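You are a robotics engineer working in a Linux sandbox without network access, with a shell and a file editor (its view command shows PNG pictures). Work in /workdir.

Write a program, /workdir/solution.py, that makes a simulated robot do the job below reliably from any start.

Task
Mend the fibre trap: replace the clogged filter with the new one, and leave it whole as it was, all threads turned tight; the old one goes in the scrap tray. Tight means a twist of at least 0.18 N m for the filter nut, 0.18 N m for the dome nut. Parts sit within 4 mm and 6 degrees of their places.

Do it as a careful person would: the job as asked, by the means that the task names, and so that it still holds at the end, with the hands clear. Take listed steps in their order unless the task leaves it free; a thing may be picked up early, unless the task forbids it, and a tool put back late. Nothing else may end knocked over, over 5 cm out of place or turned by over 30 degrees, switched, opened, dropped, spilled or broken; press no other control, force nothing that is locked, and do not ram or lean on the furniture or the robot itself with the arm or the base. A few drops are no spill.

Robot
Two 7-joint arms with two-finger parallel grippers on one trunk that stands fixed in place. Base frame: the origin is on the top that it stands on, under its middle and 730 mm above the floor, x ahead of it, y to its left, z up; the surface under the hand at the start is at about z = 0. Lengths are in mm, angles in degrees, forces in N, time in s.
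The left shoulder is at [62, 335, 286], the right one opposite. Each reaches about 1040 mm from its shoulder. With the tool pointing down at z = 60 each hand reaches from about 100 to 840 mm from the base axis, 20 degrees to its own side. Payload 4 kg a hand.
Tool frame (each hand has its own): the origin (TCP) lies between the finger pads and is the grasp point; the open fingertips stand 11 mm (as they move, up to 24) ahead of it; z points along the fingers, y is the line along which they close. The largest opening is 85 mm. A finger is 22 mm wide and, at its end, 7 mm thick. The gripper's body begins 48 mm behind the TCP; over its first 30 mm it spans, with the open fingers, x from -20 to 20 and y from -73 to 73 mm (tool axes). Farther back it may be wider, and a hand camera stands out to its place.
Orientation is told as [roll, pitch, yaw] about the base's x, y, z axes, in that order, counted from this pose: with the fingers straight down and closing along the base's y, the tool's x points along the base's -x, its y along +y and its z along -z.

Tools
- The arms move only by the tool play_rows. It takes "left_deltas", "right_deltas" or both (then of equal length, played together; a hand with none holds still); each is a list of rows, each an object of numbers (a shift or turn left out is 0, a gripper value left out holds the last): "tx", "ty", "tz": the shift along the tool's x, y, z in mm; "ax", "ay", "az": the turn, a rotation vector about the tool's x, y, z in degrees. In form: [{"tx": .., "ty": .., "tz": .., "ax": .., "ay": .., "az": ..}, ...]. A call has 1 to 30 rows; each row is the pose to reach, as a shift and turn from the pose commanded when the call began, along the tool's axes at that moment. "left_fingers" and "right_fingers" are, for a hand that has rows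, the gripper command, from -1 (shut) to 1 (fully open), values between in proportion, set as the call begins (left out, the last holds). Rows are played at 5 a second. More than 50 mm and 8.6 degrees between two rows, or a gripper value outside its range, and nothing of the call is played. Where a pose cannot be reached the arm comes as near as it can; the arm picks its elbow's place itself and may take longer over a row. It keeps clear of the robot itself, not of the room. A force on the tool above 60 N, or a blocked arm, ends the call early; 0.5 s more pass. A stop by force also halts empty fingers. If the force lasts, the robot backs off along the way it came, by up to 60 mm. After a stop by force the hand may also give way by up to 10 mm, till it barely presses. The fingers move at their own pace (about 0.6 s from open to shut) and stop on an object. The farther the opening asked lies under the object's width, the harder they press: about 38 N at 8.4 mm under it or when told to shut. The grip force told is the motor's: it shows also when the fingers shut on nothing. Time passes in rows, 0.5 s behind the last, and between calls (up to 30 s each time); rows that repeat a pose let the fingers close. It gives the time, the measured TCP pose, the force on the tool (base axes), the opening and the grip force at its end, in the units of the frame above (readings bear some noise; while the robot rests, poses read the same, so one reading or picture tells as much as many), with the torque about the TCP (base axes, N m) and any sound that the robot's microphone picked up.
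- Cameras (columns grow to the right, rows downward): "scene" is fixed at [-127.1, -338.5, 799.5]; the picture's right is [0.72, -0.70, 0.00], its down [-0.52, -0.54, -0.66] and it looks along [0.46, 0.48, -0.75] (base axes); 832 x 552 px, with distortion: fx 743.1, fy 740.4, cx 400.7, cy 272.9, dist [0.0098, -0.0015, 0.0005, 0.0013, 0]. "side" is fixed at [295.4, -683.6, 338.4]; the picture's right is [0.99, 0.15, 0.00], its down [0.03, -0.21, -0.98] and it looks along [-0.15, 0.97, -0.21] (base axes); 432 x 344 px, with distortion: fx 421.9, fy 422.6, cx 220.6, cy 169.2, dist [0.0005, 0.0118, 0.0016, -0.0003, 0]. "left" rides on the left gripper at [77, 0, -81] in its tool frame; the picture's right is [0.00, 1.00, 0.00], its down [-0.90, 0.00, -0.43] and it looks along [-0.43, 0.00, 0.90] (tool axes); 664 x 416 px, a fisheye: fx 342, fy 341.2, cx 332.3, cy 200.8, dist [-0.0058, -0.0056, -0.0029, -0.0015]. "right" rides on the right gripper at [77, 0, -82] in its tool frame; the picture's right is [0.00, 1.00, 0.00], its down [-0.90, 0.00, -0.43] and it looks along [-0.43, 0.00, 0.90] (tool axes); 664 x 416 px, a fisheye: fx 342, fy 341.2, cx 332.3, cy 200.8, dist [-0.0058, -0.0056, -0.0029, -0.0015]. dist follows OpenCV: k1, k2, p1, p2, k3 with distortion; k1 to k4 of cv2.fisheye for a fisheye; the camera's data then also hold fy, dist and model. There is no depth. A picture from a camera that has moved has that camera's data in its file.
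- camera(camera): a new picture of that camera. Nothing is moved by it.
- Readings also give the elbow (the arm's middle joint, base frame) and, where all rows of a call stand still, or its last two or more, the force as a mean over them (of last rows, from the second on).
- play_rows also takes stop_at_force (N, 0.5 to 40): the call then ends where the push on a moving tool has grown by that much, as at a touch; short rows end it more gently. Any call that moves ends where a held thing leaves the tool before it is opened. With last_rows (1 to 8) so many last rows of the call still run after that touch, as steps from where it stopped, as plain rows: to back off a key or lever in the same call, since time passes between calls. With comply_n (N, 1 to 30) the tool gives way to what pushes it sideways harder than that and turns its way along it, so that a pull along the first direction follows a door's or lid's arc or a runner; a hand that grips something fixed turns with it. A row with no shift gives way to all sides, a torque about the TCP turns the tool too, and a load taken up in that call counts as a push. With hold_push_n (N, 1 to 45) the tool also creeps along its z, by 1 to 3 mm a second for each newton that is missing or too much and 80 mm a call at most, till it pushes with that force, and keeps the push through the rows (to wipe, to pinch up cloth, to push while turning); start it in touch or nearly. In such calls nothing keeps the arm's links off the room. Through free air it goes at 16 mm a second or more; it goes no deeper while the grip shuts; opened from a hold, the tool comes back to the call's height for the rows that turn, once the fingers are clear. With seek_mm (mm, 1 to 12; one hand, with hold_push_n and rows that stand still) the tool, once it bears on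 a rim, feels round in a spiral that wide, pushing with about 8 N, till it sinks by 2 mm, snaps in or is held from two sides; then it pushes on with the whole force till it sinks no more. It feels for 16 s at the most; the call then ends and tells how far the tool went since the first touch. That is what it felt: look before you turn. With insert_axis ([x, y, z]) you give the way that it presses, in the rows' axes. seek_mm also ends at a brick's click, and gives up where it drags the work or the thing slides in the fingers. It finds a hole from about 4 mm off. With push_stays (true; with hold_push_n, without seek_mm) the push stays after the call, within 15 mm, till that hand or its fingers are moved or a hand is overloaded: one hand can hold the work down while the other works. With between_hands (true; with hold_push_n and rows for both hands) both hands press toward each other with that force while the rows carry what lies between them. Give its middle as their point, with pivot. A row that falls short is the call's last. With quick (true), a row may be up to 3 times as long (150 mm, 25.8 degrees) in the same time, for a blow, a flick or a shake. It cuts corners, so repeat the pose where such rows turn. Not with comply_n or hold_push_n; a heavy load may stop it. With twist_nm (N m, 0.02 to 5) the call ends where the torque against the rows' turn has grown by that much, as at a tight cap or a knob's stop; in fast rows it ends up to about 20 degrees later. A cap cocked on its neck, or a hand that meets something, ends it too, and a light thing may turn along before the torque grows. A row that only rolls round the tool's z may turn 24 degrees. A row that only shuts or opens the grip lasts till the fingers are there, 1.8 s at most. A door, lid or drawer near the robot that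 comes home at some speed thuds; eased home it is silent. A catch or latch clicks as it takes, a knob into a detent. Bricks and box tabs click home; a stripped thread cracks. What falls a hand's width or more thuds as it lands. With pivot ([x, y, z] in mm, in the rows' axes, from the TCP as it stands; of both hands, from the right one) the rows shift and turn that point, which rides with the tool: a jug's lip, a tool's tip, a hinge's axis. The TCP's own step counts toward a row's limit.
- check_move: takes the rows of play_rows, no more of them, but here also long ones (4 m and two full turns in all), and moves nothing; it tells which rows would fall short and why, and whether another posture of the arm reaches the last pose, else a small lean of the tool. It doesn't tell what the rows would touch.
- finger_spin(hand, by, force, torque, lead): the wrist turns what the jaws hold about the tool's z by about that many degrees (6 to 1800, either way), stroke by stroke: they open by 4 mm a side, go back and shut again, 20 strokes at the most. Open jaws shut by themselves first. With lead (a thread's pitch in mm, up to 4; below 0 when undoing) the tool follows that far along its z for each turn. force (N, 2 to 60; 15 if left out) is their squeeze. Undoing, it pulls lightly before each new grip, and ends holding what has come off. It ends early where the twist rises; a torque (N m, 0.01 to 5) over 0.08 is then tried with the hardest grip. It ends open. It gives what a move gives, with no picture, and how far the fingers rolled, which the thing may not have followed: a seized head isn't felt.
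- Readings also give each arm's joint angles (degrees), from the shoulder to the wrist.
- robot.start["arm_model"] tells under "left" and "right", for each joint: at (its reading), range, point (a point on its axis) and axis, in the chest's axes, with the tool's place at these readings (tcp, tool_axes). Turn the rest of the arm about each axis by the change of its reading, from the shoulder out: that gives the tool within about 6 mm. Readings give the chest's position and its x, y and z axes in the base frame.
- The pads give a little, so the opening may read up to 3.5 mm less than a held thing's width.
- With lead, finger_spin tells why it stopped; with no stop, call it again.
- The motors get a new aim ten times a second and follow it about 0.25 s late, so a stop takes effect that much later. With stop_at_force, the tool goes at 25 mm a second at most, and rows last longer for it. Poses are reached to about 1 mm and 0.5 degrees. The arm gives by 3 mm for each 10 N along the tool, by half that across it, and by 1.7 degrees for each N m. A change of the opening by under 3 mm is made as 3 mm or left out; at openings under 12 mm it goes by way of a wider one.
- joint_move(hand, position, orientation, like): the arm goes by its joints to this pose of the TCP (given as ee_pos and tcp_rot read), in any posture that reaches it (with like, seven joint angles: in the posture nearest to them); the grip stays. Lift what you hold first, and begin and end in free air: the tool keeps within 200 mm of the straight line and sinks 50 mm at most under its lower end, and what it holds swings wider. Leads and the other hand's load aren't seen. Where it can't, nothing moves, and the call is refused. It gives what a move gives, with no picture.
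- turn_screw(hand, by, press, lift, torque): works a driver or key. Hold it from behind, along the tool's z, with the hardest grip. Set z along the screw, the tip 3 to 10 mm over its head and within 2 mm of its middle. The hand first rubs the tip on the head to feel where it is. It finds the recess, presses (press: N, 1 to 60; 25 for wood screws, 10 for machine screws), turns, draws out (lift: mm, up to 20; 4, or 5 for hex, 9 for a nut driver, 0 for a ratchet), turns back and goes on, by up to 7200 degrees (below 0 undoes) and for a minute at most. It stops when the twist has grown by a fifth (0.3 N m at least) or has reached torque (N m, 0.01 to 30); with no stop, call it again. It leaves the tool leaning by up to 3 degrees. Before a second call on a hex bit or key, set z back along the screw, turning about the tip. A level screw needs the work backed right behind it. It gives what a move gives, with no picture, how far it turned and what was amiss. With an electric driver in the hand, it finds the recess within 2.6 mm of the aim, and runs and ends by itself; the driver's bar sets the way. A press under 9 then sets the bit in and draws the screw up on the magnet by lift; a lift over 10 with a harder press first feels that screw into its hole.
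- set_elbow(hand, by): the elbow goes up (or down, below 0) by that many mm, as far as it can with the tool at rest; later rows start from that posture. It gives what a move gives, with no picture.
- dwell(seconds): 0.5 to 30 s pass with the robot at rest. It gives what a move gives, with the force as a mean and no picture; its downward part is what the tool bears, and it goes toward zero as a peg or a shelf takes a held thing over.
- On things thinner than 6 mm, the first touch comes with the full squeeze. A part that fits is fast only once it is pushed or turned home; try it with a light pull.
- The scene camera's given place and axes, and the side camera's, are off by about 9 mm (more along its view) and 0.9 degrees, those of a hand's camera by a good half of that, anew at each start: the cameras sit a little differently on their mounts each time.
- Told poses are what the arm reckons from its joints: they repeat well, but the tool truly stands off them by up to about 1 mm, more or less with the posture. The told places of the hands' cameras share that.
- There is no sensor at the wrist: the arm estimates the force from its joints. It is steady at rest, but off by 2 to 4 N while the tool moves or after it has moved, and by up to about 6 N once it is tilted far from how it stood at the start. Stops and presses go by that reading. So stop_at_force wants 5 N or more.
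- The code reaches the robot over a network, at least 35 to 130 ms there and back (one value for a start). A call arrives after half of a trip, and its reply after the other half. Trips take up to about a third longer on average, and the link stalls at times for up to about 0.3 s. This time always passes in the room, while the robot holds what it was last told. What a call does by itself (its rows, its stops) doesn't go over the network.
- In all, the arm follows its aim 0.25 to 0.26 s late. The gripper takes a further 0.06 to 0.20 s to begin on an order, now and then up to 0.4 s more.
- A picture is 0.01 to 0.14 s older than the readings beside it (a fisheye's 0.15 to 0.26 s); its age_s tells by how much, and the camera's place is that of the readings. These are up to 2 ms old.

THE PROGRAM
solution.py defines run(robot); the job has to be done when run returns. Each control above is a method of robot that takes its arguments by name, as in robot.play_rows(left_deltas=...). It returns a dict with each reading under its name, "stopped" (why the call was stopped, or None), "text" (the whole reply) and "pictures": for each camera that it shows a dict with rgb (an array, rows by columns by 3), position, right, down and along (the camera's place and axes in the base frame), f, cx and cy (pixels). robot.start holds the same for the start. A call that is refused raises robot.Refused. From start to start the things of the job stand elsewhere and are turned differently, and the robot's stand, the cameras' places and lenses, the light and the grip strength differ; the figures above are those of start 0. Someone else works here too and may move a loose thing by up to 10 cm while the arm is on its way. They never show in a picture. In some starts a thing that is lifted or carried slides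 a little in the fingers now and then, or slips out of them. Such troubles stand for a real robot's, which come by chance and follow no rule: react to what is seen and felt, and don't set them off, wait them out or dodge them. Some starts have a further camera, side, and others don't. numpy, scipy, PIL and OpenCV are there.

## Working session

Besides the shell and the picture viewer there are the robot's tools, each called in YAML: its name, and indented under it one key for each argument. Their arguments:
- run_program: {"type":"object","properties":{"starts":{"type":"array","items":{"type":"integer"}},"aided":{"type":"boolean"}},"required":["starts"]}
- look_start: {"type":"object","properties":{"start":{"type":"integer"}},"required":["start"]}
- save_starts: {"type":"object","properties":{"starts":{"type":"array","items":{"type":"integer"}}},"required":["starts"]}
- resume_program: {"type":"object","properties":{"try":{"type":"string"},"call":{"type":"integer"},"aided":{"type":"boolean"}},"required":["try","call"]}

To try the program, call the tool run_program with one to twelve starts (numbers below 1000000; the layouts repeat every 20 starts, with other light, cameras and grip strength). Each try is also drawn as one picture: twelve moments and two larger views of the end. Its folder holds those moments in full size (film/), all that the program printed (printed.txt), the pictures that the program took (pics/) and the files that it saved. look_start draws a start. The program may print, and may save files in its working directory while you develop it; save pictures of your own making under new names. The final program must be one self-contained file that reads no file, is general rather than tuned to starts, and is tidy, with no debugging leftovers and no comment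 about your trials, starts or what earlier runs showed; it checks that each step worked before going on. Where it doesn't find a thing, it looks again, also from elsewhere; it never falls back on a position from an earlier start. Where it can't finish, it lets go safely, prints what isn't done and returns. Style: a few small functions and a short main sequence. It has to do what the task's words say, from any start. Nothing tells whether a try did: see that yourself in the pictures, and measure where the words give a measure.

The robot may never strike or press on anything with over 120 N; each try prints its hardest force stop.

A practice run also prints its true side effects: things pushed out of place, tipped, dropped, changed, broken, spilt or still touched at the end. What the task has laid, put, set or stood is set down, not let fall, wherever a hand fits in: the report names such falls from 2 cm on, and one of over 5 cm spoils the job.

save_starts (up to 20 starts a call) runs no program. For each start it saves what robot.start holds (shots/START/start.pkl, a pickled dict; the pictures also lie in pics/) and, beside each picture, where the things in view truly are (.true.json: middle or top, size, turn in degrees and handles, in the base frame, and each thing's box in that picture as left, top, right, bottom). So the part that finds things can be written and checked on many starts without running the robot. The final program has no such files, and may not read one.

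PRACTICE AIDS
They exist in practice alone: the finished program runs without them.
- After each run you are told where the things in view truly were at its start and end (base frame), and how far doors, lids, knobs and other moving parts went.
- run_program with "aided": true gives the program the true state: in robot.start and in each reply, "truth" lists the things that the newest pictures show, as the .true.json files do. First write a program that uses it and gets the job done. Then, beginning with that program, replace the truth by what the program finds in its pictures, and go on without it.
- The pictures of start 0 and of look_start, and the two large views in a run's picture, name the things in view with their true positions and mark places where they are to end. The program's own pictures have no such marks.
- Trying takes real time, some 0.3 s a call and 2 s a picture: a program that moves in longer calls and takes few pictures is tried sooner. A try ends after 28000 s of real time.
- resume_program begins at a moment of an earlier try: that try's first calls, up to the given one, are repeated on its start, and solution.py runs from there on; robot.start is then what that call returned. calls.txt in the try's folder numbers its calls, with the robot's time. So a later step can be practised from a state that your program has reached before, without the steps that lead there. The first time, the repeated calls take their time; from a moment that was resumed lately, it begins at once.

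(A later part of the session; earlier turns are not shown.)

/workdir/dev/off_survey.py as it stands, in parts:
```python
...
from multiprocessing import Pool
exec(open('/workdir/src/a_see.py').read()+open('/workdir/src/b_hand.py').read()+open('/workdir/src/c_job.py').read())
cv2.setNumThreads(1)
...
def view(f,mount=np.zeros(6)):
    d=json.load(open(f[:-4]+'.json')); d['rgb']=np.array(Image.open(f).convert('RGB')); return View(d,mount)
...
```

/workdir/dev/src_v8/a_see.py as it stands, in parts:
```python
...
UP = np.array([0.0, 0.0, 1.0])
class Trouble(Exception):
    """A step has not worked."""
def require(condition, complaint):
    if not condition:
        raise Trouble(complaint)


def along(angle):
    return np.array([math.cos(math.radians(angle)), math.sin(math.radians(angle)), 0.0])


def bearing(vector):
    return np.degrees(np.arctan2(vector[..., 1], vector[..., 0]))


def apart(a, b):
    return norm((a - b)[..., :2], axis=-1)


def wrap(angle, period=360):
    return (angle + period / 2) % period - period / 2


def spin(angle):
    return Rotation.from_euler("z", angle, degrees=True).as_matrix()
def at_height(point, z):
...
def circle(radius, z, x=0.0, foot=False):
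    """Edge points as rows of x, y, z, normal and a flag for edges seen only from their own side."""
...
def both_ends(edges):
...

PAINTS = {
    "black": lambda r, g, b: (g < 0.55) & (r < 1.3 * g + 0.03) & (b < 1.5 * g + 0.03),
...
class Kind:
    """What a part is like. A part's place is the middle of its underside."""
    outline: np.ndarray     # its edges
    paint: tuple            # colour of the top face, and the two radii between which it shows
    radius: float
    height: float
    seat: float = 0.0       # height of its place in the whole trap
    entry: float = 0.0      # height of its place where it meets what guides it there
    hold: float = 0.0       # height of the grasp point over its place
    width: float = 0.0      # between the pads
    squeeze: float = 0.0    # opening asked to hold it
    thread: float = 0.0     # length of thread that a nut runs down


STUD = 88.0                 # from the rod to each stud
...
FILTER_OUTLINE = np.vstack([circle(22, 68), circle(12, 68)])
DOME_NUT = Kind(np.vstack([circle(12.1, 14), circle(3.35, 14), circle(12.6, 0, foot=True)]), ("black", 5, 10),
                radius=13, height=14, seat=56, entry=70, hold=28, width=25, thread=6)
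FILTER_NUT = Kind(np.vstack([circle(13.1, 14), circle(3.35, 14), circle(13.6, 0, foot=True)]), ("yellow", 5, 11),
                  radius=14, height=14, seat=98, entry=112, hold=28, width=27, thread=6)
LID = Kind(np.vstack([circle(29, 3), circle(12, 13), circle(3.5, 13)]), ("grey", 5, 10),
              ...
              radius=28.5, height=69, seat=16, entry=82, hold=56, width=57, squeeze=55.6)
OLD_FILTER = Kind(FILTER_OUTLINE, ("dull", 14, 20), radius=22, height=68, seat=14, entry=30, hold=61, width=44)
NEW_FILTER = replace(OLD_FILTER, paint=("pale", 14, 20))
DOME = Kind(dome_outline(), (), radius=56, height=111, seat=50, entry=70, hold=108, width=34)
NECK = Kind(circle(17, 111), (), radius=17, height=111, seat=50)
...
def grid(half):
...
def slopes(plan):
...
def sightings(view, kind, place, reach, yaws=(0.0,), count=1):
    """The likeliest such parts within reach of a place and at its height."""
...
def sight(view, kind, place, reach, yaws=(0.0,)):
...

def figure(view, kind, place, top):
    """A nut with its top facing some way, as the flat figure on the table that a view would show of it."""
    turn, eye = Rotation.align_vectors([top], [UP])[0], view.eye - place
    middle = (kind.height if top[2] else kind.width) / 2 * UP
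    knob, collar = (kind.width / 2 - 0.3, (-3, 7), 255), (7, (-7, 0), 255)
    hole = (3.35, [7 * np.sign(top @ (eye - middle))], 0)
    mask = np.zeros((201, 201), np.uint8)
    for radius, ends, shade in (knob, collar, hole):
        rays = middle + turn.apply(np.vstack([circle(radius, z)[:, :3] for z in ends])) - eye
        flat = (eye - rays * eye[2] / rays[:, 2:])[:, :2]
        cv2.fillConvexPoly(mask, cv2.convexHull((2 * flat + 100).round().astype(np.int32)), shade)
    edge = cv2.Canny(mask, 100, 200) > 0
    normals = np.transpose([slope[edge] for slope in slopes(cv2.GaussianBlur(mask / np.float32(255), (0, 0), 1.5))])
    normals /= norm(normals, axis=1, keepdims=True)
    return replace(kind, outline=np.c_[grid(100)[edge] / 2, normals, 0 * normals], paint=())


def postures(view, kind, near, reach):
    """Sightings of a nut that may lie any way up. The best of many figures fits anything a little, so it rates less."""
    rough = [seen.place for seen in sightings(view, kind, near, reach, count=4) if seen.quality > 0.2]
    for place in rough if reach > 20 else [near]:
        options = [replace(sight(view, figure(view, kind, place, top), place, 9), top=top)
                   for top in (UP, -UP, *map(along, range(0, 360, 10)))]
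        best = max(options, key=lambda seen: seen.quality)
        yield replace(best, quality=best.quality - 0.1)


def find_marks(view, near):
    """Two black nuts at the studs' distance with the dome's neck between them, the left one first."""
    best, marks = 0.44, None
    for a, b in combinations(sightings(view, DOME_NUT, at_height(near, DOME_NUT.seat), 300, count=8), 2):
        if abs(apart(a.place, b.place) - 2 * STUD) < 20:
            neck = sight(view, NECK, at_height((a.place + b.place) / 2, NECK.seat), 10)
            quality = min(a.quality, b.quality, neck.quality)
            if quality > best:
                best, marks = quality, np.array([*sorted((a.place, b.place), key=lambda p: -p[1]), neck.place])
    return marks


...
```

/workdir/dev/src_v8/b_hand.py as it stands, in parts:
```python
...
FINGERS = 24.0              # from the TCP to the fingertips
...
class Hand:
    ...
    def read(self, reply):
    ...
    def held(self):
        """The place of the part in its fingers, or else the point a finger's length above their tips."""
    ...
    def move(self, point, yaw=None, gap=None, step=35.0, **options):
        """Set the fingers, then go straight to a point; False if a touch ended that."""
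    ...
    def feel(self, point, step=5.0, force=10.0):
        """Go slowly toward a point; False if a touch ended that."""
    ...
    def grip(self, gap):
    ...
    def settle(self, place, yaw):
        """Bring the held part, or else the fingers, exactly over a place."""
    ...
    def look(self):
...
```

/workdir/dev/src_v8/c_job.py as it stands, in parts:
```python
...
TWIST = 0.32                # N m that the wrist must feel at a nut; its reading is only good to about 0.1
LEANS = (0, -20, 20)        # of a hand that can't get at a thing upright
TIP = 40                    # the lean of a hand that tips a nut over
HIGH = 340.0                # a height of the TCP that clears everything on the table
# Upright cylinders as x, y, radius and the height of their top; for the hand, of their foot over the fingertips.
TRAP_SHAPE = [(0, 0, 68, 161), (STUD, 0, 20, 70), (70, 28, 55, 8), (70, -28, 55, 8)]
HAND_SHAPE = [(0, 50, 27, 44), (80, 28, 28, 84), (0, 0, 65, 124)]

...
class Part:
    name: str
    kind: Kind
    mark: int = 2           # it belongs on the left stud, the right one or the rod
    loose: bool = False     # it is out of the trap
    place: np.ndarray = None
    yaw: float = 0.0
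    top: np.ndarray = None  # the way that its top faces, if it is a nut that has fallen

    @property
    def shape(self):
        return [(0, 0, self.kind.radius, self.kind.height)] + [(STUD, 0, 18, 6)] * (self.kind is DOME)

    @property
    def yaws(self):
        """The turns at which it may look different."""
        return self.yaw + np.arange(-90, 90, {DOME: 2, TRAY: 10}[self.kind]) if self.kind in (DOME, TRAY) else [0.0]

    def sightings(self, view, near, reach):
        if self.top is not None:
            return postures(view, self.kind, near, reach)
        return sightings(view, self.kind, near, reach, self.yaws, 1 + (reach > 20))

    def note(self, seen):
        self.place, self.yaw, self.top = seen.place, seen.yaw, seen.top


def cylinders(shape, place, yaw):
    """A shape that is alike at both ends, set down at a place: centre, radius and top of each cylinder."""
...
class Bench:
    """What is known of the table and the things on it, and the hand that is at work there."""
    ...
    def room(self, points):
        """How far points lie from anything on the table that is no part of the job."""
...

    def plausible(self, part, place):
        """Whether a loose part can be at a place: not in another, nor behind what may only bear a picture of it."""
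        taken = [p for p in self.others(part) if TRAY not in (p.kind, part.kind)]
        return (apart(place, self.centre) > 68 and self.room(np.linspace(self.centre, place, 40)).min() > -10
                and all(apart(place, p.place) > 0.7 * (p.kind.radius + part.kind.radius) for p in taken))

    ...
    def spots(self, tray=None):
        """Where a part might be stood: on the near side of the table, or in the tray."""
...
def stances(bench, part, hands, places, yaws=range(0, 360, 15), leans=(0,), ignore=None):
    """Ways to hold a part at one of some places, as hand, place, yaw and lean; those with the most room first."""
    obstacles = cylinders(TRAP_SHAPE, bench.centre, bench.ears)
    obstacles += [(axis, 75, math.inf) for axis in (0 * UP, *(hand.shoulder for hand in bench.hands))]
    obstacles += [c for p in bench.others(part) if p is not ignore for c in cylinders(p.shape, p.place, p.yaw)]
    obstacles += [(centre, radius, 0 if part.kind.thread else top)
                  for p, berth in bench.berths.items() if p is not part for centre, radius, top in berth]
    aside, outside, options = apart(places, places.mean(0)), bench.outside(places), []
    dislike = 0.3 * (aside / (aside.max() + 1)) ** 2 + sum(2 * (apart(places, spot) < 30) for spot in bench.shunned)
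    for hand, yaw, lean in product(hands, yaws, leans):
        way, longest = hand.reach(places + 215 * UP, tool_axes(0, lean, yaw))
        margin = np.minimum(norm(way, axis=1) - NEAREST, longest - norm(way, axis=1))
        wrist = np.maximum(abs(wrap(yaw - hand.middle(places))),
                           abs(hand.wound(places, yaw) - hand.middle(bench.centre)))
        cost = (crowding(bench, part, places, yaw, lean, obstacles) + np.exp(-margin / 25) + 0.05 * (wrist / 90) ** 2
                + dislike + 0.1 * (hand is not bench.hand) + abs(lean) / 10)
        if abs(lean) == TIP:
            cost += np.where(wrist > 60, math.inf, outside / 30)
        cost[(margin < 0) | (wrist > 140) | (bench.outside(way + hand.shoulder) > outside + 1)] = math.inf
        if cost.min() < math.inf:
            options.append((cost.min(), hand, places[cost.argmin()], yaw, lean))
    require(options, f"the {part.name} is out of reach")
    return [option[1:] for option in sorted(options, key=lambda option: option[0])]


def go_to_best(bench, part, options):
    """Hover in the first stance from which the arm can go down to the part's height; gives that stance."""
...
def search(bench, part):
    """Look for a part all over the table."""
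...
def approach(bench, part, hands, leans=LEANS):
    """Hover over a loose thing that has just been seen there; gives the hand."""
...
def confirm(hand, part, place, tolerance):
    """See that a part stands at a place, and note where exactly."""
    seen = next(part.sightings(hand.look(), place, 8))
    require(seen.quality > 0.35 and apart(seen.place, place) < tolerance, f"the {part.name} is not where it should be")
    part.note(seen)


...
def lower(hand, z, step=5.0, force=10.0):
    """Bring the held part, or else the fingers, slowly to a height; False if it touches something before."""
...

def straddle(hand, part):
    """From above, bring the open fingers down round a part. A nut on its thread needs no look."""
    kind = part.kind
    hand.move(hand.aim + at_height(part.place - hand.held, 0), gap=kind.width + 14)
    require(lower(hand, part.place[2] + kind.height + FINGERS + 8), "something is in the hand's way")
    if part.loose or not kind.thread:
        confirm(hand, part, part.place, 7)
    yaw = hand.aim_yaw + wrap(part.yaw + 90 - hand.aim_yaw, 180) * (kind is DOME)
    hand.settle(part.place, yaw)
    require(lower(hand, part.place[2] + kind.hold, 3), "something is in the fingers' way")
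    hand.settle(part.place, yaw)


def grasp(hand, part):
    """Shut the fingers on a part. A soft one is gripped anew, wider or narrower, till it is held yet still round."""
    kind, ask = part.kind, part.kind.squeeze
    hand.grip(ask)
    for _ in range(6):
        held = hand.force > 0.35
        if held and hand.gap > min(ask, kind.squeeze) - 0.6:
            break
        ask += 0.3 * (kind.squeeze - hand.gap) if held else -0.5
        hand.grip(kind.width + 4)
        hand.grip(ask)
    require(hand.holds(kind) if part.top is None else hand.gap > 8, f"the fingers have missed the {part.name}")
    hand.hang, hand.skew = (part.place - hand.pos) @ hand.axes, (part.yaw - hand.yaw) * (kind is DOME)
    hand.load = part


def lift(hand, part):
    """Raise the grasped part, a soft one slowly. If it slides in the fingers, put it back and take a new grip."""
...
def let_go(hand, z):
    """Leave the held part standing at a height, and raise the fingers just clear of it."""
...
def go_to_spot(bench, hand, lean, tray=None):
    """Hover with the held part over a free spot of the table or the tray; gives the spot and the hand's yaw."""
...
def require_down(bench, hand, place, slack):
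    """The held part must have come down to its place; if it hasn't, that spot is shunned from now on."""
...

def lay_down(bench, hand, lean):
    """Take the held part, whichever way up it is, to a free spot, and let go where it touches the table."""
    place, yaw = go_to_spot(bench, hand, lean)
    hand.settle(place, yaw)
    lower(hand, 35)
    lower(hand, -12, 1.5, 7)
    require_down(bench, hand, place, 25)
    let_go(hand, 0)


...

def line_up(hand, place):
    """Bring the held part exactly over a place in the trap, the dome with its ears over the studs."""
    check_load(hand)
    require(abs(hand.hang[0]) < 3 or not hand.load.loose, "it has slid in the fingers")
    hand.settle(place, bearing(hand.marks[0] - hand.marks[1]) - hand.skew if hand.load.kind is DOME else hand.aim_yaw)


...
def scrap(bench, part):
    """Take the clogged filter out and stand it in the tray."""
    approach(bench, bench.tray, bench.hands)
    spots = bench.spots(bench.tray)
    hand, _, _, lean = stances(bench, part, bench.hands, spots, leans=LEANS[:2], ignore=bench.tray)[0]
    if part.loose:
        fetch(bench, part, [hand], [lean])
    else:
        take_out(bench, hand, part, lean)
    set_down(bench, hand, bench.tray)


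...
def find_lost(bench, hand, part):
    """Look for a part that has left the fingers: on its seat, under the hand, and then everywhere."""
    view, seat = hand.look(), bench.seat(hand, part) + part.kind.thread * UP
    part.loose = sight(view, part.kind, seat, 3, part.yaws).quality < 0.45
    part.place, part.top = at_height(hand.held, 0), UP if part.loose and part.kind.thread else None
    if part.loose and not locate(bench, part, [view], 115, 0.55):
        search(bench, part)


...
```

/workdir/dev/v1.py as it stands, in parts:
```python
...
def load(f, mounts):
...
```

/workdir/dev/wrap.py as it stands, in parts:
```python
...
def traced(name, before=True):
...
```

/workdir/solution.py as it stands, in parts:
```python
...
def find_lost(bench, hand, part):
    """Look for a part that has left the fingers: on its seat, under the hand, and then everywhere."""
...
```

View /workdir/dev/m.png

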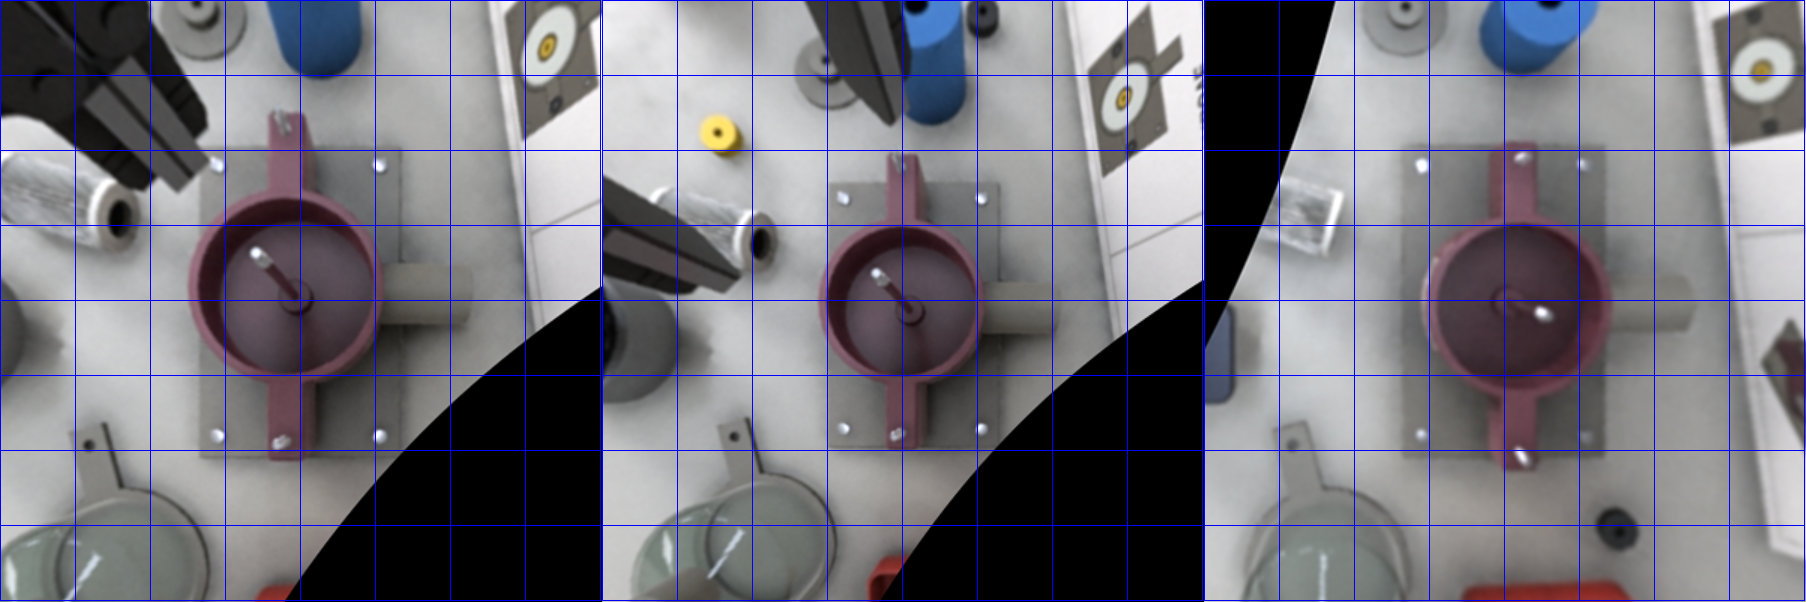

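View /workdir/dev/m1.png

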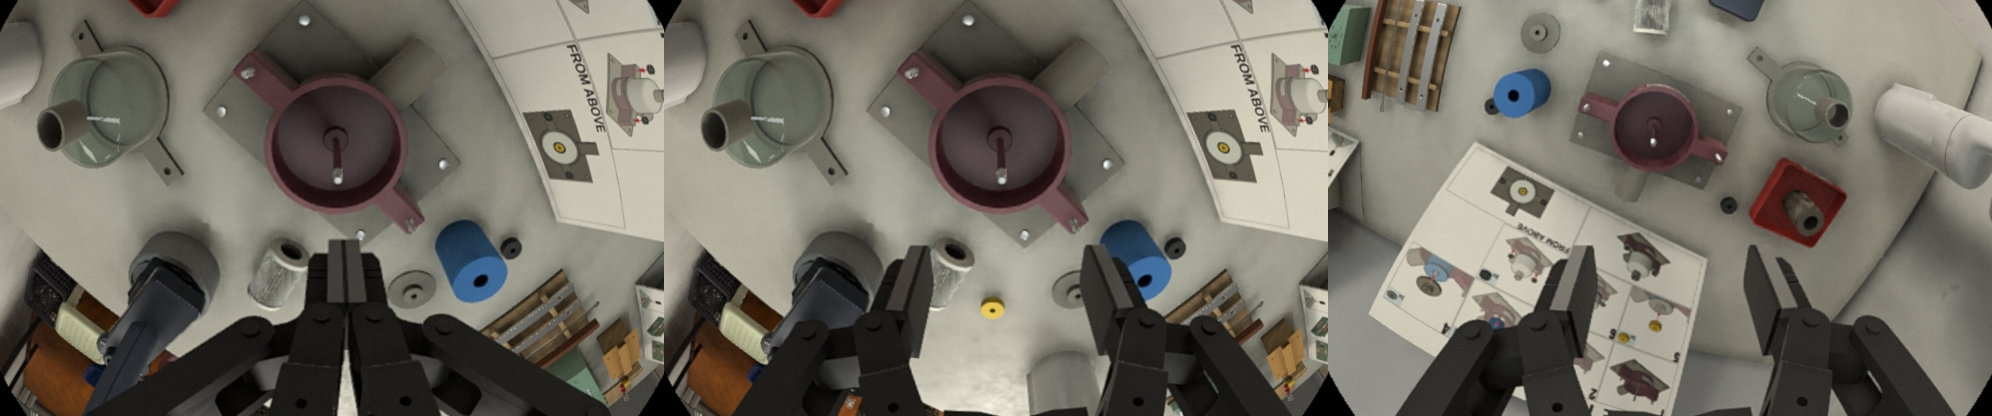

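```bash
cd /workdir; python3 - <<'E'
p='src/a_see.py'
s=open(p).read()
a=s.index('def figure(view'); b=s.index('def find_marks')
s=s[:a]+'''def figure(view, kind, place, top):
    """A nut or filter with its top facing some way, as the flat figure on the table that a view would show of it."""
    turn, eye = Rotation.align_vectors([top], [UP])[0], view.eye - place
    middle = (kind.height if top[2] else kind.width) / 2 * UP
    end = kind.height / 2 * np.sign(top @ (eye - middle))
    if kind.thread:
        solids = (kind.width / 2 - 0.3, (-3, 7), 255), (7, (-7, 0), 255), (3.35, [end], 0)
    else:
        solids = (kind.radius, (-end, end), 255), (12, [end], 0)
    half = 100 if kind.thread else 200
    mask = np.zeros(2 * [2 * half + 1], np.uint8)
    for radius, ends, shade in solids:
        rays = middle + turn.apply(np.vstack([circle(radius, z)[:, :3] for z in ends])) - eye
        flat = (eye - rays * eye[2] / rays[:, 2:])[:, :2]
        cv2.fillConvexPoly(mask, cv2.convexHull((2 * flat + half).round().astype(np.int32)), shade)
    edge = cv2.Canny(mask, 100, 200) > 0
    normals = np.transpose([slope[edge] for slope in slopes(cv2.GaussianBlur(mask / np.float32(255), (0, 0), 1.5))])
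    normals /= norm(normals, axis=1, keepdims=True)
    return replace(kind, outline=np.c_[grid(half)[edge] / 2, normals, 0 * normals], paint=())


def postures(view, kind, near, reach):
    """Sightings of a part that may lie any way up. The best of many figures fits anything a bit, so it rates less."""
    if kind.thread:
        tops, rough = [UP, -UP], sightings(view, kind, near, reach, count=4)
    else:
        tops, rough = [], sightings(view, PLEATS, near, reach, range(0, 180, 10), count=6)
        yield sight(view, kind, near, reach)
    for place in [seen.place for seen in rough if seen.quality > 0.2] if reach > 20 else [near]:
        options = [replace(sight(view, figure(view, kind, place, top), place, 9), top=top)
                   for top in (*tops, *map(along, range(0, 360, 10) if tops else range(0, 180, 5)))]
        best = max(options, key=lambda seen: seen.quality)
        yield replace(best, quality=best.quality - 0.1)


'''+s[b:]
s=s.replace('''PAINTS = {''','''def pleat_outline():
    """The folds and the ends of a filter that lies on its side."""
    folds = [[x, y, 32, 0, 1, 0, False] for x in range(-27, 28, 3) for y in range(-16, 17, 4)]
    return np.vstack([folds, both_ends([[x, y, 32, 1, 0, 0, False] for x in (30, 32, 34) for y in range(-16, 17, 2)])])


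PAINTS = {''')
s=s.replace('''DOME = Kind(''','''PLEATS = Kind(pleat_outline(), (), radius=41, height=44)
DOME = Kind(''',1)
open(p,'w').write(s)
E
cat > dev/t_ly.py <<'E'
exec(open('dev/off_survey.py').read().split("if __name__")[0])
import time
np.set_printoptions(precision=1,suppress=True,linewidth=200)
run='066_start244'
st=pickle.load(open('dev/st066.pkl','rb'))[run]; b=Bench(R); b.centre=st['centre']; b.open_table=st['open']
true=np.array([93,-79,0.])
def do(n):
    f=glob.glob(f'runs/{run}/pics/{n}_*.png')[0]; v=view(f,st['mounts']['right' in f]); o=[f'{n} eye {v.eye}']; t=time.time()
    o.append('  rough '+str([(s.place[:2].round().tolist(),round(s.yaw),round(s.quality,2),int(b.room(s.place))) for s in sightings(v,PLEATS,b.centre,300,range(0,180,10),count=6)]))
    o.append('  post '+str([(s.place[:2].round().tolist(),round(s.quality,2),int(b.room(s.place))) for s in postures(v,NEW_FILTER,b.centre,300)]))
    s=sight(v,PLEATS,true,20,range(0,180,10)); p=list(postures(v,NEW_FILTER,true,8))[-1]
    o.append('  true rough %s %.0f %.2f posture %s %.2f %s  t %.1f'%(s.place,s.yaw,s.quality,p.place,p.quality,bearing(p.top),time.time()-t))
    return '\n'.join(o)
with Pool(4) as p: print('\n'.join(p.map(do,[716,720,727,696])))
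E
python3 dev/t_ly.py
```

```text
716 eye [289.3  38.1 300.3]
  rough [([88.0, -83.0], 19, 0.4, 67), ([3.0, -8.0], 101, 0.38, -12), ([135.0, -115.0], 47, 0.38, 124), ([194.0, -178.0], 157, 0.34, 173), ([153.0, -133.0], 52, 0.36, 149), ([317.0, -5.0], 0, 0.29, 80)]
  post [([197.0, -158.0], 0.55, 177), ([94.0, -78.0], 0.43, 69), ([3.0, -15.0], 0.34, -12), ([130.0, -110.0], 0.36, 117), ([189.0, -183.0], 0.24, 168), ([147.0, -127.0], 0.28, 141), ([319.0, -13.0], 0.1, 76)]
  true rough [ 87.2 -82.8  -0. ] 19 0.40 posture [ 93.7 -78.   -0. ] 0.48 14.999999999999998  t 17.3
720 eye [289.3  38.1 300.3]
  rough [([261.0, -317.0], 1, 0.39, 33), ([3.0, -8.0], 100, 0.37, -12), ([318.0, -5.0], 0, 0.28, 78), ([87.0, -85.0], 20, 0.33, 69), ([489.0, -170.0], 39, 0.33, -12), ([-13.0, 33.0], 168, 0.36, -12)]
  post [([159.0, -50.0], 0.41, 99), ([259.0, -320.0], 0.21, 31), ([1.0, -13.0], 0.38, -12), ([324.0, 2.0], 0.12, 73), ([93.0, -77.0], 0.46, 68), ([492.0, -173.0], 0.17, -10), ([-7.0, 27.0], 0.13, -12)]
  true rough [ 87.5 -84.7  -0. ] 21 0.32 posture [ 93.3 -76.7  -0. ] 0.53 14.999999999999998  t 17.8
727 eye [137.3 -53.1 466.1]
  rough [([386.0, -197.0], 174, 0.38, -12), ([394.0, -138.0], 174, 0.38, -12), ([493.0, -124.0], 48, 0.38, -12), ([306.0, 262.0], 88, 0.4, 162), ([359.0, -231.0], 71, 0.3, 25), ([478.0, -41.0], 18, 0.33, -12)]
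  post [([269.0, 236.0], 0.78, 176), ([394.0, -197.0], 0.19, -12), ([393.0, -148.0], 0.2, -12), ([491.0, -120.0], 0.31, -12), ([298.0, 257.0], 0.21, 165), ([369.0, -239.0], 0.18, 29), ([482.0, -51.0], 0.17, -12)]
  true rough [ 90.9 -74.3   0. ] 12 0.27 posture [ 91.8 -80.6  -0. ] 0.28 14.999999999999998  t 16.4
696 eye [ 150.  -121.6  301.9]
  rough [([255.0, -199.0], 42, 0.28, 113), ([289.0, -222.0], 58, 0.28, 83), ([-9.0, -35.0], 9, 0.3, -4), ([-25.0, -14.0], 0, 0.33, -12), ([67.0, -20.0], 80, 0.23, 13), ([42.0, 38.0], 70, 0.27, 3)]
  post [([97.0, -179.0], 0.9, 150), ([258.0, -198.0], 0.29, 110), ([284.0, -223.0], 0.3, 88), ([-7.0, -43.0], 0.15, 1), ([-15.0, -10.0], 0.33, -12), ([68.0, -11.0], 0.12, 5), ([50.0, 41.0], 0.15, 11)]
  true rough [ 83.6 -77.4   0. ] 123 0.09 posture [ 88.5 -71.8  -0. ] 0.03 115.0  t 17.0
<string>:273: RuntimeWarning: invalid value encountered in divide
```

```bash
cd /workdir; python3 - <<'E'
import cv2,numpy as np
R=lambda n:cv2.imread(f'/workdir/runs/066_start244/pics/{n}_left.png')
a=[R(716)[215:335,220:340],R(727)[0:80,285:365],R(703)[140:300,260:420],R(620)[150:270,440:560]]
cv2.imwrite('/workdir/dev/m1.png',np.hstack([cv2.resize(x,(450,450),interpolation=cv2.INTER_CUBIC) for x in a]))
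E
```

```text
(no output)
```

View /workdir/dev/m1.png

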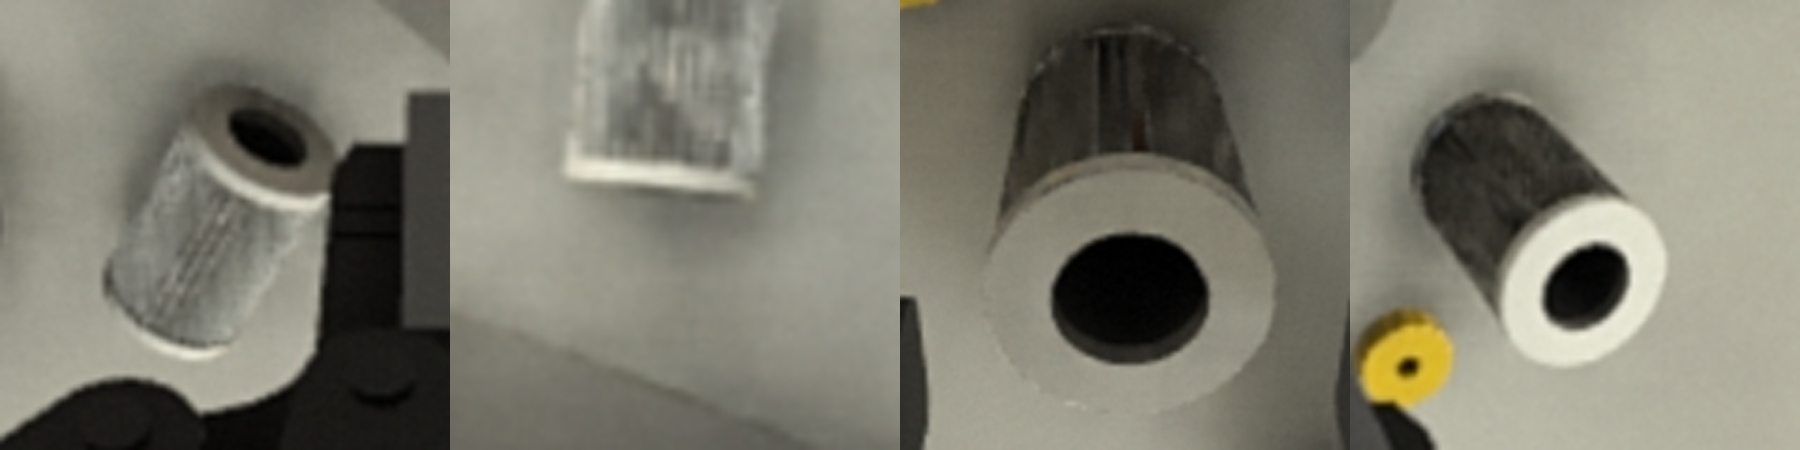

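```bash
cd /workdir; python3 - <<'E'
p='src/a_see.py'
s=open(p).read()
a=s.index('def figure(view'); b=s.index('def find_marks')
s=s[:a]+'''def figure(view, kind, place, top):
    """A part with its top facing some way, as the flat figure on the table that a view would show of it."""
    turn, eye = Rotation.align_vectors([top], [UP])[0], view.eye - place
    middle, half = (kind.height if top[2] else kind.width) / 2 * UP, 70 + 2 * kind.height
    mask = np.zeros(2 * [2 * half + 1], np.uint8)
    for radius, ends, shade in sorted(kind.solids, key=lambda solid: -abs(np.mean(solid[1]) - top @ (eye - middle))):
        rays = middle + turn.apply(np.vstack([circle(radius, z)[:, :3] for z in ends])) - eye
        flat = (eye - rays * eye[2] / rays[:, 2:])[:, :2]
        cv2.fillConvexPoly(mask, cv2.convexHull((2 * flat + half).round().astype(np.int32)), shade)
    edge = cv2.Canny(mask, 100, 200) > 0
    normals = np.transpose([slope[edge] for slope in slopes(cv2.GaussianBlur(mask / np.float32(255), (0, 0), 1.5))])
    normals /= norm(normals, axis=1, keepdims=True) + 1e-9
    return replace(kind, outline=np.c_[grid(half)[edge] / 2, normals, 0 * normals], paint=())


def postures(view, kind, near, reach):
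    """Sightings of a part that may lie any way up. The best of many figures fits anything a bit, so it rates less."""
    if kind.thread:
        tops, rough = [UP, -UP, *map(along, range(0, 360, 10))], sightings(view, kind, near, reach, count=4)
    else:
        lying = replace(PLEATS, paint=(kind.paint[0], 0, 16))
        tops, rough = [*map(along, range(0, 180, 5))], sightings(view, lying, near, reach, range(0, 180, 10), 6)
        yield replace(sight(view, kind, near, reach), top=UP)
    for place in [seen.place for seen in rough if seen.quality > 0.2] if reach > 20 else [near]:
        options = [replace(sight(view, figure(view, kind, place, top), place, 9), top=top) for top in tops]
        best = max(options, key=lambda seen: seen.quality)
        yield replace(best, quality=best.quality - 0.1)


'''+s[b:]
s=s.replace("PLEATS = Kind(pleat_outline(), (), radius=41, height=44)","PLEATS = Kind(pleat_outline(), (), radius=41, height=32)")
s=s.replace('''    thread: float = 0.0     # length of thread that a nut runs down
''','''    thread: float = 0.0     # length of thread that a nut runs down
    solids: tuple = ()      # of a part that can be righted after a fall: radius, ends and shade of its cylinders
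''')
s=s.replace('''DOME_NUT = Kind(''','''FILTER_SOLIDS = ((20, (-30, 30), 90), (22, (-34, -30), 255), (22, (30, 34), 255), (22, [-34], 130), (22, [34], 130),
                 (12, [-34.1], 0), (12, [34.1], 0))
NUT_SOLIDS = ((7, (-7, 0), 255), (3.35, [-7], 0), (3.35, [7], 0))
DOME_NUT = Kind(''',1)
s=s.replace("hold=28, width=25, thread=6)","hold=28, width=25, thread=6,\n                solids=((12.2, (-3, 7), 255), *NUT_SOLIDS))")
s=s.replace("hold=28, width=27, thread=6)","hold=28, width=27, thread=6,\n                  solids=((13.2, (-3, 7), 255), *NUT_SOLIDS))")
s=s.replace("seat=14, entry=30, hold=61, width=44)","seat=14, entry=30, hold=61, width=44,\n                  solids=FILTER_SOLIDS)")
open(p,'w').write(s)
E
sed -i 's/sightings(v,PLEATS,b.centre/sightings(v,replace(PLEATS,paint=("pale",0,16)),b.centre/' dev/t_ly.py; python3 dev/t_ly.py
```

```text
716 eye [289.3  38.1 300.3]
  rough [([88.0, -83.0], 19, 0.4, 67), ([198.0, -169.0], 151, 0.32, 174), ([133.0, 174.0], 30, 0.31, 166), ([228.0, -302.0], 2, 0.28, 49), ([486.0, -166.0], 40, 0.33, -12), ([69.0, 29.0], 131, 0.28, 13)]
  post [([197.0, -158.0], 0.55, 177), ([95.0, -77.0], 0.49, 69), ([196.0, -180.0], 0.23, 170), ([139.0, 174.0], 0.32, 168), ([232.0, -292.0], 0.1, 58), ([486.0, -172.0], 0.16, -12), ([62.0, 20.0], 0.06, 3)]
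  true rough [ 87.2 -82.8  -0. ] 19 0.40 posture [ 94.  -77.3  -0. ] 0.53 14.999999999999998  t 17.2
720 eye [289.3  38.1 300.3]
  rough [([87.0, -85.0], 20, 0.33, 69), ([132.0, 176.0], 32, 0.31, 166), ([485.0, -166.0], 40, 0.34, -12), ([261.0, -302.0], 0, 0.27, 48), ([84.0, 1.0], 79, 0.27, 12), ([69.0, 29.0], 131, 0.27, 13)]
  post [([159.0, -50.0], 0.41, 99), ([94.0, -76.0], 0.38, 68), ([139.0, 174.0], 0.32, 168), ([485.0, -171.0], 0.16, -12), ([259.0, -297.0], 0.17, 54), ([84.0, 4.0], 0.08, 12), ([64.0, 21.0], 0.05, 4)]
  true rough [ 87.5 -84.7  -0. ] 21 0.32 posture [ 93.5 -76.4  -0. ] 0.48 14.999999999999998  t 16.7
727 eye [137.3 -53.1 466.1]
  rough [([386.0, -197.0], 174, 0.38, -12), ([394.0, -138.0], 174, 0.38, -12), ([359.0, -231.0], 71, 0.3, 25), ([493.0, -123.0], 49, 0.38, -12), ([406.0, 171.0], 109, 0.28, 29), ([462.0, 60.0], -6, 0.37, -12)]
  post [([269.0, 236.0], 0.78, 176), ([386.0, -186.0], 0.2, -12), ([394.0, -144.0], 0.19, -12), ([367.0, -235.0], 0.2, 25), ([489.0, -119.0], 0.17, -12), ([414.0, 174.0], 0.23, 27), ([455.0, 54.0], 0.17, -12)]
  true rough [ 90.9 -74.3   0. ] 12 0.27 posture [ 92.7 -78.8   0. ] 0.30 14.999999999999998  t 15.9
696 eye [ 150.  -121.6  301.9]
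  rough [([67.0, -20.0], 80, 0.21, 13), ([212.0, -166.0], 48, 0.2, 160), ([-9.0, -35.0], 9, 0.27, -4), ([88.0, -272.0], 151, 0.17, 111), ([306.0, -232.0], 58, 0.19, 69), ([330.0, -244.0], 60, 0.18, 55)]
  post [([97.0, -179.0], 0.9, 150), ([68.0, -13.0], 0.05, 7), ([-13.0, -26.0], 0.12, -12)]
  true rough [ 83.6 -77.4   0. ] 123 0.09 posture [ 87.2 -76.   -0. ] 0.04 110.0  t 9.6
```

```bash
cd /workdir; python3 - <<'E'
p='src/a_see.py'
s=open(p).read()
a=s.index('def postures(view'); b=s.index('def find_marks')
s=s[:a]+'''def best_figures(view, kind, rough, near, reach, tops):
    """At each rough sighting, or else at a place, the way up in which a part fits best there."""
    for place in [seen.place for seen in rough if seen.quality > 0.2] if reach > 20 else [near]:
        options = [replace(sight(view, figure(view, kind, place, top), place, 11), top=top) for top in tops]
        yield max(options, key=lambda seen: seen.quality)


def postures(view, kind, near, reach):
    """Sightings of a nut or filter that may lie any way up, rated to compare with those of standing parts."""
    if kind.thread:
        rough, tops = sightings(view, kind, near, reach, count=4), [UP, -UP, *map(along, range(0, 360, 10))]
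        return [replace(s, quality=s.quality - 0.1) for s in best_figures(view, kind, rough, near, reach, tops)]
    standing = sightings(view, replace(kind, paint=("black", 0, 9)), near, reach, count=1 + (reach > 20))
    rough = sightings(view, replace(PLEATS, paint=(kind.paint[0], 0, 16)), near, reach, range(0, 180, 10), 6)
    lying = best_figures(view, kind, rough, near, reach, [*map(along, range(0, 180, 6))])
    return [replace(s, top=UP) for s in standing] + [replace(s, quality=s.quality + 0.1) for s in lying]


'''+s[b:]
open(p,'w').write(s)

p='src/c_job.py'
s=open(p).read()
def rep(a,b,n=1):
    global s
    assert s.count(a)>=1,a
    assert n!=1 or s.count(a)==1,(a,s.count(a))
    s=s.replace(a,b)
rep('''LEANS = (0, -20, 20)        # of a hand that can't get at a thing upright
TIP = 40                    # the lean of a hand that tips a nut over
''','''TIP = 40                    # the lean of a hand that tips a part over
LEANS = (0, -20, 20, -TIP, TIP)         # of a hand that can't get at a thing upright
''')
rep('''HAND_SHAPE = [''','''OPEN_TRAP = [(0, 0, 55, 35), (0, 0, 30, 112), (65, 0, 12, 50), (STUD, 0, 12, 70), (0, -70, 20, 45), (0, -88, 20, 45)]
HAND_SHAPE = [''')
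rep('''    top: np.ndarray = None  # the way that its top faces, if it is a nut that has fallen
''','''    top: np.ndarray = None  # the way that its top faces, if it has fallen
    barred: tuple = ()      # yaws at which the hand has failed to get down to it
''')
rep('''        return [(0, 0, self.kind.radius, self.kind.height)] + [(STUD, 0, 18, 6)] * (self.kind is DOME)
''','''        radius = math.hypot(self.kind.radius, self.kind.height / 2 * (self.top is not None))
        return [(0, 0, radius, self.kind.height)] + [(STUD, 0, 18, 6)] * (self.kind is DOME)
''')
rep('''    def plausible(self''','''    def floor(self, place):
        """The height of what a fallen part lies on there: the trap's plate, or else the table."""
        return 6.0 * all(abs((place - self.centre) @ spin(self.ears))[:2] < [104, 67])

    def plausible(self''')
rep('''    obstacles = cylinders(TRAP_SHAPE, bench.centre, bench.ears)
    obstacles += [(axis''','''    close = apart(places, bench.centre).max() < 130 and bench.dome.loose
    obstacles = cylinders(OPEN_TRAP if close else TRAP_SHAPE, bench.centre, bench.ears)
    obstacles += [(axis''')
rep('''                + dislike + 0.1 * (hand is not bench.hand) + abs(lean) / 10)
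''','''                + dislike + 0.1 * (hand is not bench.hand) + abs(lean) / 10
                + 10 * sum(abs(wrap(yaw - barred, 180)) < 20 for barred in part.barred))
''')
rep('''    seen = next(part.sightings(hand.look(), place, 8))
''','''    seen = max(part.sightings(hand.look(), place, 8), key=lambda seen: seen.quality)
''')
rep('''def straddle(hand, part):''','''def descend(hand, part, z, step):
    """Bring the open fingers down to a height over a part's place. If they are held up, that yaw is barred."""
    if not lower(hand, part.place[2] + z, step) and hand.held[2] > part.place[2] + z + 2.5:
        part.barred += (hand.yaw,) * part.loose
        raise Trouble("something is in the hand's way")


def straddle(hand, part):''')
rep('''    require(lower(hand, part.place[2] + kind.height + FINGERS + 8), "something is in the hand's way")
''','''    descend(hand, part, kind.height + FINGERS + 8, 5)
''')
rep('''    require(lower(hand, part.place[2] + kind.hold, 3), "something is in the fingers' way")
''','''    descend(hand, part, kind.hold, 3)
''')
rep('''    hand.load = part


def lift''','''    hand.load, part.barred = part, ()


def lift''')
a=s.index('def lay_down('); b=s.index('def line_up')
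s=s[:a]+'''def touch_down(bench, hand, place, yaw):
    """Lower the held part, whichever way up it is, till it touches the table."""
    size = hand.load.kind.height / 2
    hand.settle(place, yaw)
    lower(hand, size + 28)
    lower(hand, -12, 1.5, 7)
    require_down(bench, hand, place, size + 18)


def lay_down(bench, hand, lean):
    """Take the held part to a free spot, and let go of it there with the hand leaning so."""
    touch_down(bench, hand, *go_to_spot(bench, hand, lean))
    let_go(hand, 0)


def pinch(bench, part, yaws=range(0, 360, 15), leans=(TIP, -TIP)):
    """Come at a fallen part from the trap's side, and grip it with the fingertips; gives the hand."""
    place = part.place
    near = place + 10 * along(bearing(bench.centre - place)) * (apart(place, bench.centre) > 130)
    hand, _, yaw = go_to_best(bench, part, stances(bench, part, bench.hands, near[None], yaws, leans))
    hand.move(hand.aim, gap=part.kind.width + 14)
    for z in (part.kind.width + 25, 33, 25.5 if hand.lean else 28):
        hand.settle(place - hand.lean / 6 * along(yaw), yaw)        # the pads' lower corners near its middle
        descend(hand, part, z, 3)
    grasp(hand, part)
    return hand


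def turn_over(bench, nut):
    """Give a fallen nut a quarter turn: from its top onto its rim, or from there onto its foot."""
    hand = pinch(bench, nut) if nut.top[2] else pinch(bench, nut, bearing(nut.top) + [0, 180], [0])
    lay_down(bench, hand, -hand.lean or -TIP * np.sign(nut.top @ along(hand.aim_yaw)))


def stand_up(bench, part):
    """Lay a fallen filter where the hand has room to lean, grip it anew leaning one way, and tip it the other."""
    hand = pinch(bench, part, bearing(part.top) + [0, 180], LEANS)
    options = stances(bench, part, [hand], bench.spots(), leans=[TIP])
    _, place, yaw = go_to_best(bench, part, [(*option[:3], hand.lean) for option in options])
    touch_down(bench, hand, place, yaw)
    part.place, part.top, hand.load, hand.lean = place, along(yaw), None, TIP
    hand.grip(part.kind.width + 6)
    require(hand.feel(at_height(place, 33)), "something is in the hand's way")
    grasp(hand, part)
    lay_down(bench, hand, -TIP)


def draw_out(bench, nut):
    """Move a fallen nut away from the foot of an arm, where only a hand that leans far can get at it."""
    search(bench, nut)
    hand = pinch(bench, nut)
    hand.feel(hand.aim + 40 * along(bearing(bench.centre - hand.aim)) + 15 * UP)
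    lay_down(bench, hand, hand.lean)


def set_upright(bench, part):
    """Take a close look at a nut or filter that has fallen, and turn it till it stands."""
    kind = part.kind
    if kind.thread and any(apart(part.place, hand.shoulder) < 150 for hand in bench.hands):
        draw_out(bench, part)
    for _ in range(6):
        part.place = at_height(part.place, bench.floor(part.place))
        hand = approach(bench, part, bench.hands)
        hand.move(hand.aim + at_height(part.place - hand.held, 0), gap=kind.width + 14)
        lower(hand, kind.height + 46)
        confirm(hand, part, part.place, 7)
        if part.top[2] > 0:
            part.top = None
            return
        (turn_over if kind.thread else stand_up)(bench, part)
    raise Trouble(f"the {part.name} does not stand upright")


'''+s[b:]
rep('''    """Take the clogged filter out and stand it in the tray."""
''','''    """Take the clogged filter out and stand it in the tray."""
    if part.top is not None:
        set_upright(bench, part)
''')
rep("UP if part.loose and part.kind.thread else None","UP if part.loose and part.kind.solids else None")
open(p,'w').write(s)
E
awk 'length>120' src/*.py; python3 dev/t_ly.py 2>&1 | grep -v rough\ \\[\(; cat > dev/t_st.py <<'E'
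exec(open('dev/off_survey.py').read().split("if __name__")[0])
import zlib
np.set_printoptions(precision=1,suppress=True,linewidth=200)
def load(run,call):
    S=pickle.loads(zlib.decompress(open(f'runs/{run}/state_{call}.z','rb').read())); b=Bench(R)
    b.centre,b.ears,b.open_table=S['centre'],S['ears'],S['open'].astype(float)
    for p,v in zip([b.old_filter,b.new_filter,b.tray,*b.covers],S['parts']): p.loose,p.place,p.yaw=v
    return b
show=lambda o,n=10:print([(h.side[0],p[:2].round().tolist(),round(y),l) for h,p,y,l in o[:n]],len(o))
b=load('066_start240',834); n=b.covers[3]; n.place[2]=6; print(b.floor(n.place)); show(stances(b,n,b.hands,n.place[None],leans=LEANS))
b=load('066_start248',691); n=b.new_filter; o=stances(b,n,b.hands,n.place[None],leans=LEANS); print([(h.side[0],y,l) for h,p,y,l in o])
b=load('066_start244',657); n=b.new_filter; n.place=np.array([93,-79,0.]); n.top=along(15); show(stances(b,n,b.hands,n.place[None],[15,195],LEANS))
for h in b.hands:
    for l in (TIP,-TIP): show(stances(b,n,[h],b.spots(),leans=[l]),3)
E
python3 dev/t_st.py
```

```text
716 eye [289.3  38.1 300.3]
  post [([84.0, 187.0], 0.51, 150), ([259.0, -146.0], 0.39, 116), ([96.0, -78.0], 0.69, 71), ([193.0, -173.0], 0.42, 177), ([139.0, 174.0], 0.53, 168), ([227.0, -289.0], 0.32, 61), ([485.0, -172.0], 0.35, -12), ([60.0, 19.0], 0.28, 2)]
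  true rough [ 87.2 -82.8  -0. ] 19 0.40 posture [ 94.2 -78.3  -0. ] 0.71 18.0  t 17.9
720 eye [289.3  38.1 300.3]
  post [([84.0, 187.0], 0.52, 150), ([159.0, -50.0], 0.39, 99), ([94.0, -75.0], 0.65, 67), ([140.0, 173.0], 0.52, 168), ([485.0, -172.0], 0.35, -11), ([261.0, -290.0], 0.39, 61), ([84.0, 4.0], 0.28, 12), ([61.0, 21.0], 0.27, 4)]
  true rough [ 87.5 -84.7  -0. ] 21 0.32 posture [ 93.3 -75.4  -0. ] 0.68 12.0  t 17.7
727 eye [137.3 -53.1 466.1]
  post [([269.0, 236.0], 0.81, 176), ([289.0, 107.0], 0.46, 125), ([387.0, -186.0], 0.41, -12), ([394.0, -145.0], 0.41, -12), ([369.0, -238.0], 0.42, 27), ([488.0, -131.0], 0.37, -12), ([416.0, 175.0], 0.44, 26), ([452.0, 63.0], 0.38, -12)]
  true rough [ 90.9 -74.3   0. ] 12 0.27 posture [ 92.5 -78.6  -0. ] 0.50 18.0  t 16.9
696 eye [ 150.  -121.6  301.9]
  post [([97.0, -179.0], 0.9, 150), ([25.0, -28.0], 0.39, -12), ([67.0, -13.0], 0.26, 7), ([-16.0, -26.0], 0.35, -12)]
  true rough [ 83.6 -77.4   0. ] 123 0.09 posture [ 84.8 -77.    0. ] 0.24 114.00000000000001  t 10.6
6.0
[('r', [270.0, 123.0], 225, 0), ('l', [270.0, 123.0], 225, 0), ('r', [270.0, 123.0], 240, 0), ('l', [270.0, 123.0], 240, 0), ('r', [270.0, 123.0], 210, 0), ('r', [270.0, 123.0], 240, -20), ('l', [270.0, 123.0], 210, 0), ('l', [270.0, 123.0], 240, -20), ('r', [270.0, 123.0], 225, -20), ('l', [270.0, 123.0], 225, -20)] 105
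[('r', 270, -40), ('r', 255, -40), ('l', 90, 40), ('l', 75, 40), ('l', 60, 40), ('l', 60, 20), ('l', 345, 0), ('l', 45, 20), ('l', 0, 0), ('l', 75, 20), ('l', 15, 0), ('l', 210, -20), ('l', 60, 0), ('l', 30, 20), ('l', 195, 0), ('l', 180, 0), ('l', 90, 20), ('l', 45, 0), ('l', 210, 0), ('l', 30, 0), ('l', 15, 20), ('l', 195, -20), ('l', 75, 0), ('l', 0, 20), ('l', 180, -20), ('l', 165, 0), ('l', 345, 20), ('l', 165, -20), ('l', 90, 0), ('l', 120, 0), ('l', 150, 0), ('l', 135, 0), ('l', 105, 0), ('l', 150, -20), ('l', 120, -20), ('l', 135, -20)]
[('l', [93.0, -79.0], 195, 0), ('l', [93.0, -79.0], 15, 20), ('r', [93.0, -79.0], 15, 20), ('l', [93.0, -79.0], 15, 0), ('l', [93.0, -79.0], 195, -20), ('r', [93.0, -79.0], 195, -20)] 6
[('l', [210.0, -270.0], 60, 40), ('l', [220.0, -270.0], 75, 40), ('l', [100.0, -210.0], 90, 40)] 7
[('l', [100.0, -90.0], 105, -40), ('l', [90.0, -90.0], 120, -40), ('l', [80.0, -100.0], 135, -40)] 8
[('r', [180.0, 270.0], 300, 40), ('r', [310.0, 150.0], 285, 40), ('r', [310.0, 150.0], 270, 40)] 7
[('r', [90.0, -220.0], 255, -40), ('r', [100.0, -220.0], 270, -40), ('r', [90.0, -220.0], 240, -40)] 8
```

```bash
cd /workdir; cat > dev/rb3.sh <<'E'
#!/bin/bash
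cd /workdir
cat src/[a-z]_*.py dev/wrap.py > solution.py
echo "STATES = {" >> solution.py
echo "1593: (834, '$(base64 -w0 runs/066_start240/state_834.z)')," >> solution.py
echo "1364: (657, '$(base64 -w0 runs/066_start244/state_657.z)')," >> solution.py
echo "1431: (691, '$(base64 -w0 runs/066_start248/state_691.z)')}" >> solution.py
cat dev/u4.py >> solution.py
python3 -m py_compile solution.py
E
chmod +x dev/rb3.sh; cat > dev/u4.py <<'E'
for n in ('pinch', 'draw_out', 'stand_up', 'touch_down'): traced(n)
FIRST = [True]
def attempt(bench, step, *part, _a=attempt):
    if step.__name__ == 'refit' and STATE and part[0].name == STATE['part'] and BASE != 692:
        bench.hand.aim = bench.hand.pos
        find_lost(bench, bench.hand, part[0])
    if step.__name__ == 'refit' and not STATE: raise SystemError
    return _a(bench, step, *part)
def run(robot, _r=run):
    global STATE, BASE
    call, z = STATES[min(STATES, key=lambda t: abs(t - robot.start['t']))]
    STATE, BASE = pickle.loads(zlib.decompress(base64.b64decode(z))), call + 1
    _r(robot)
E
dev/rb3.sh
```

```text
(no output)
```

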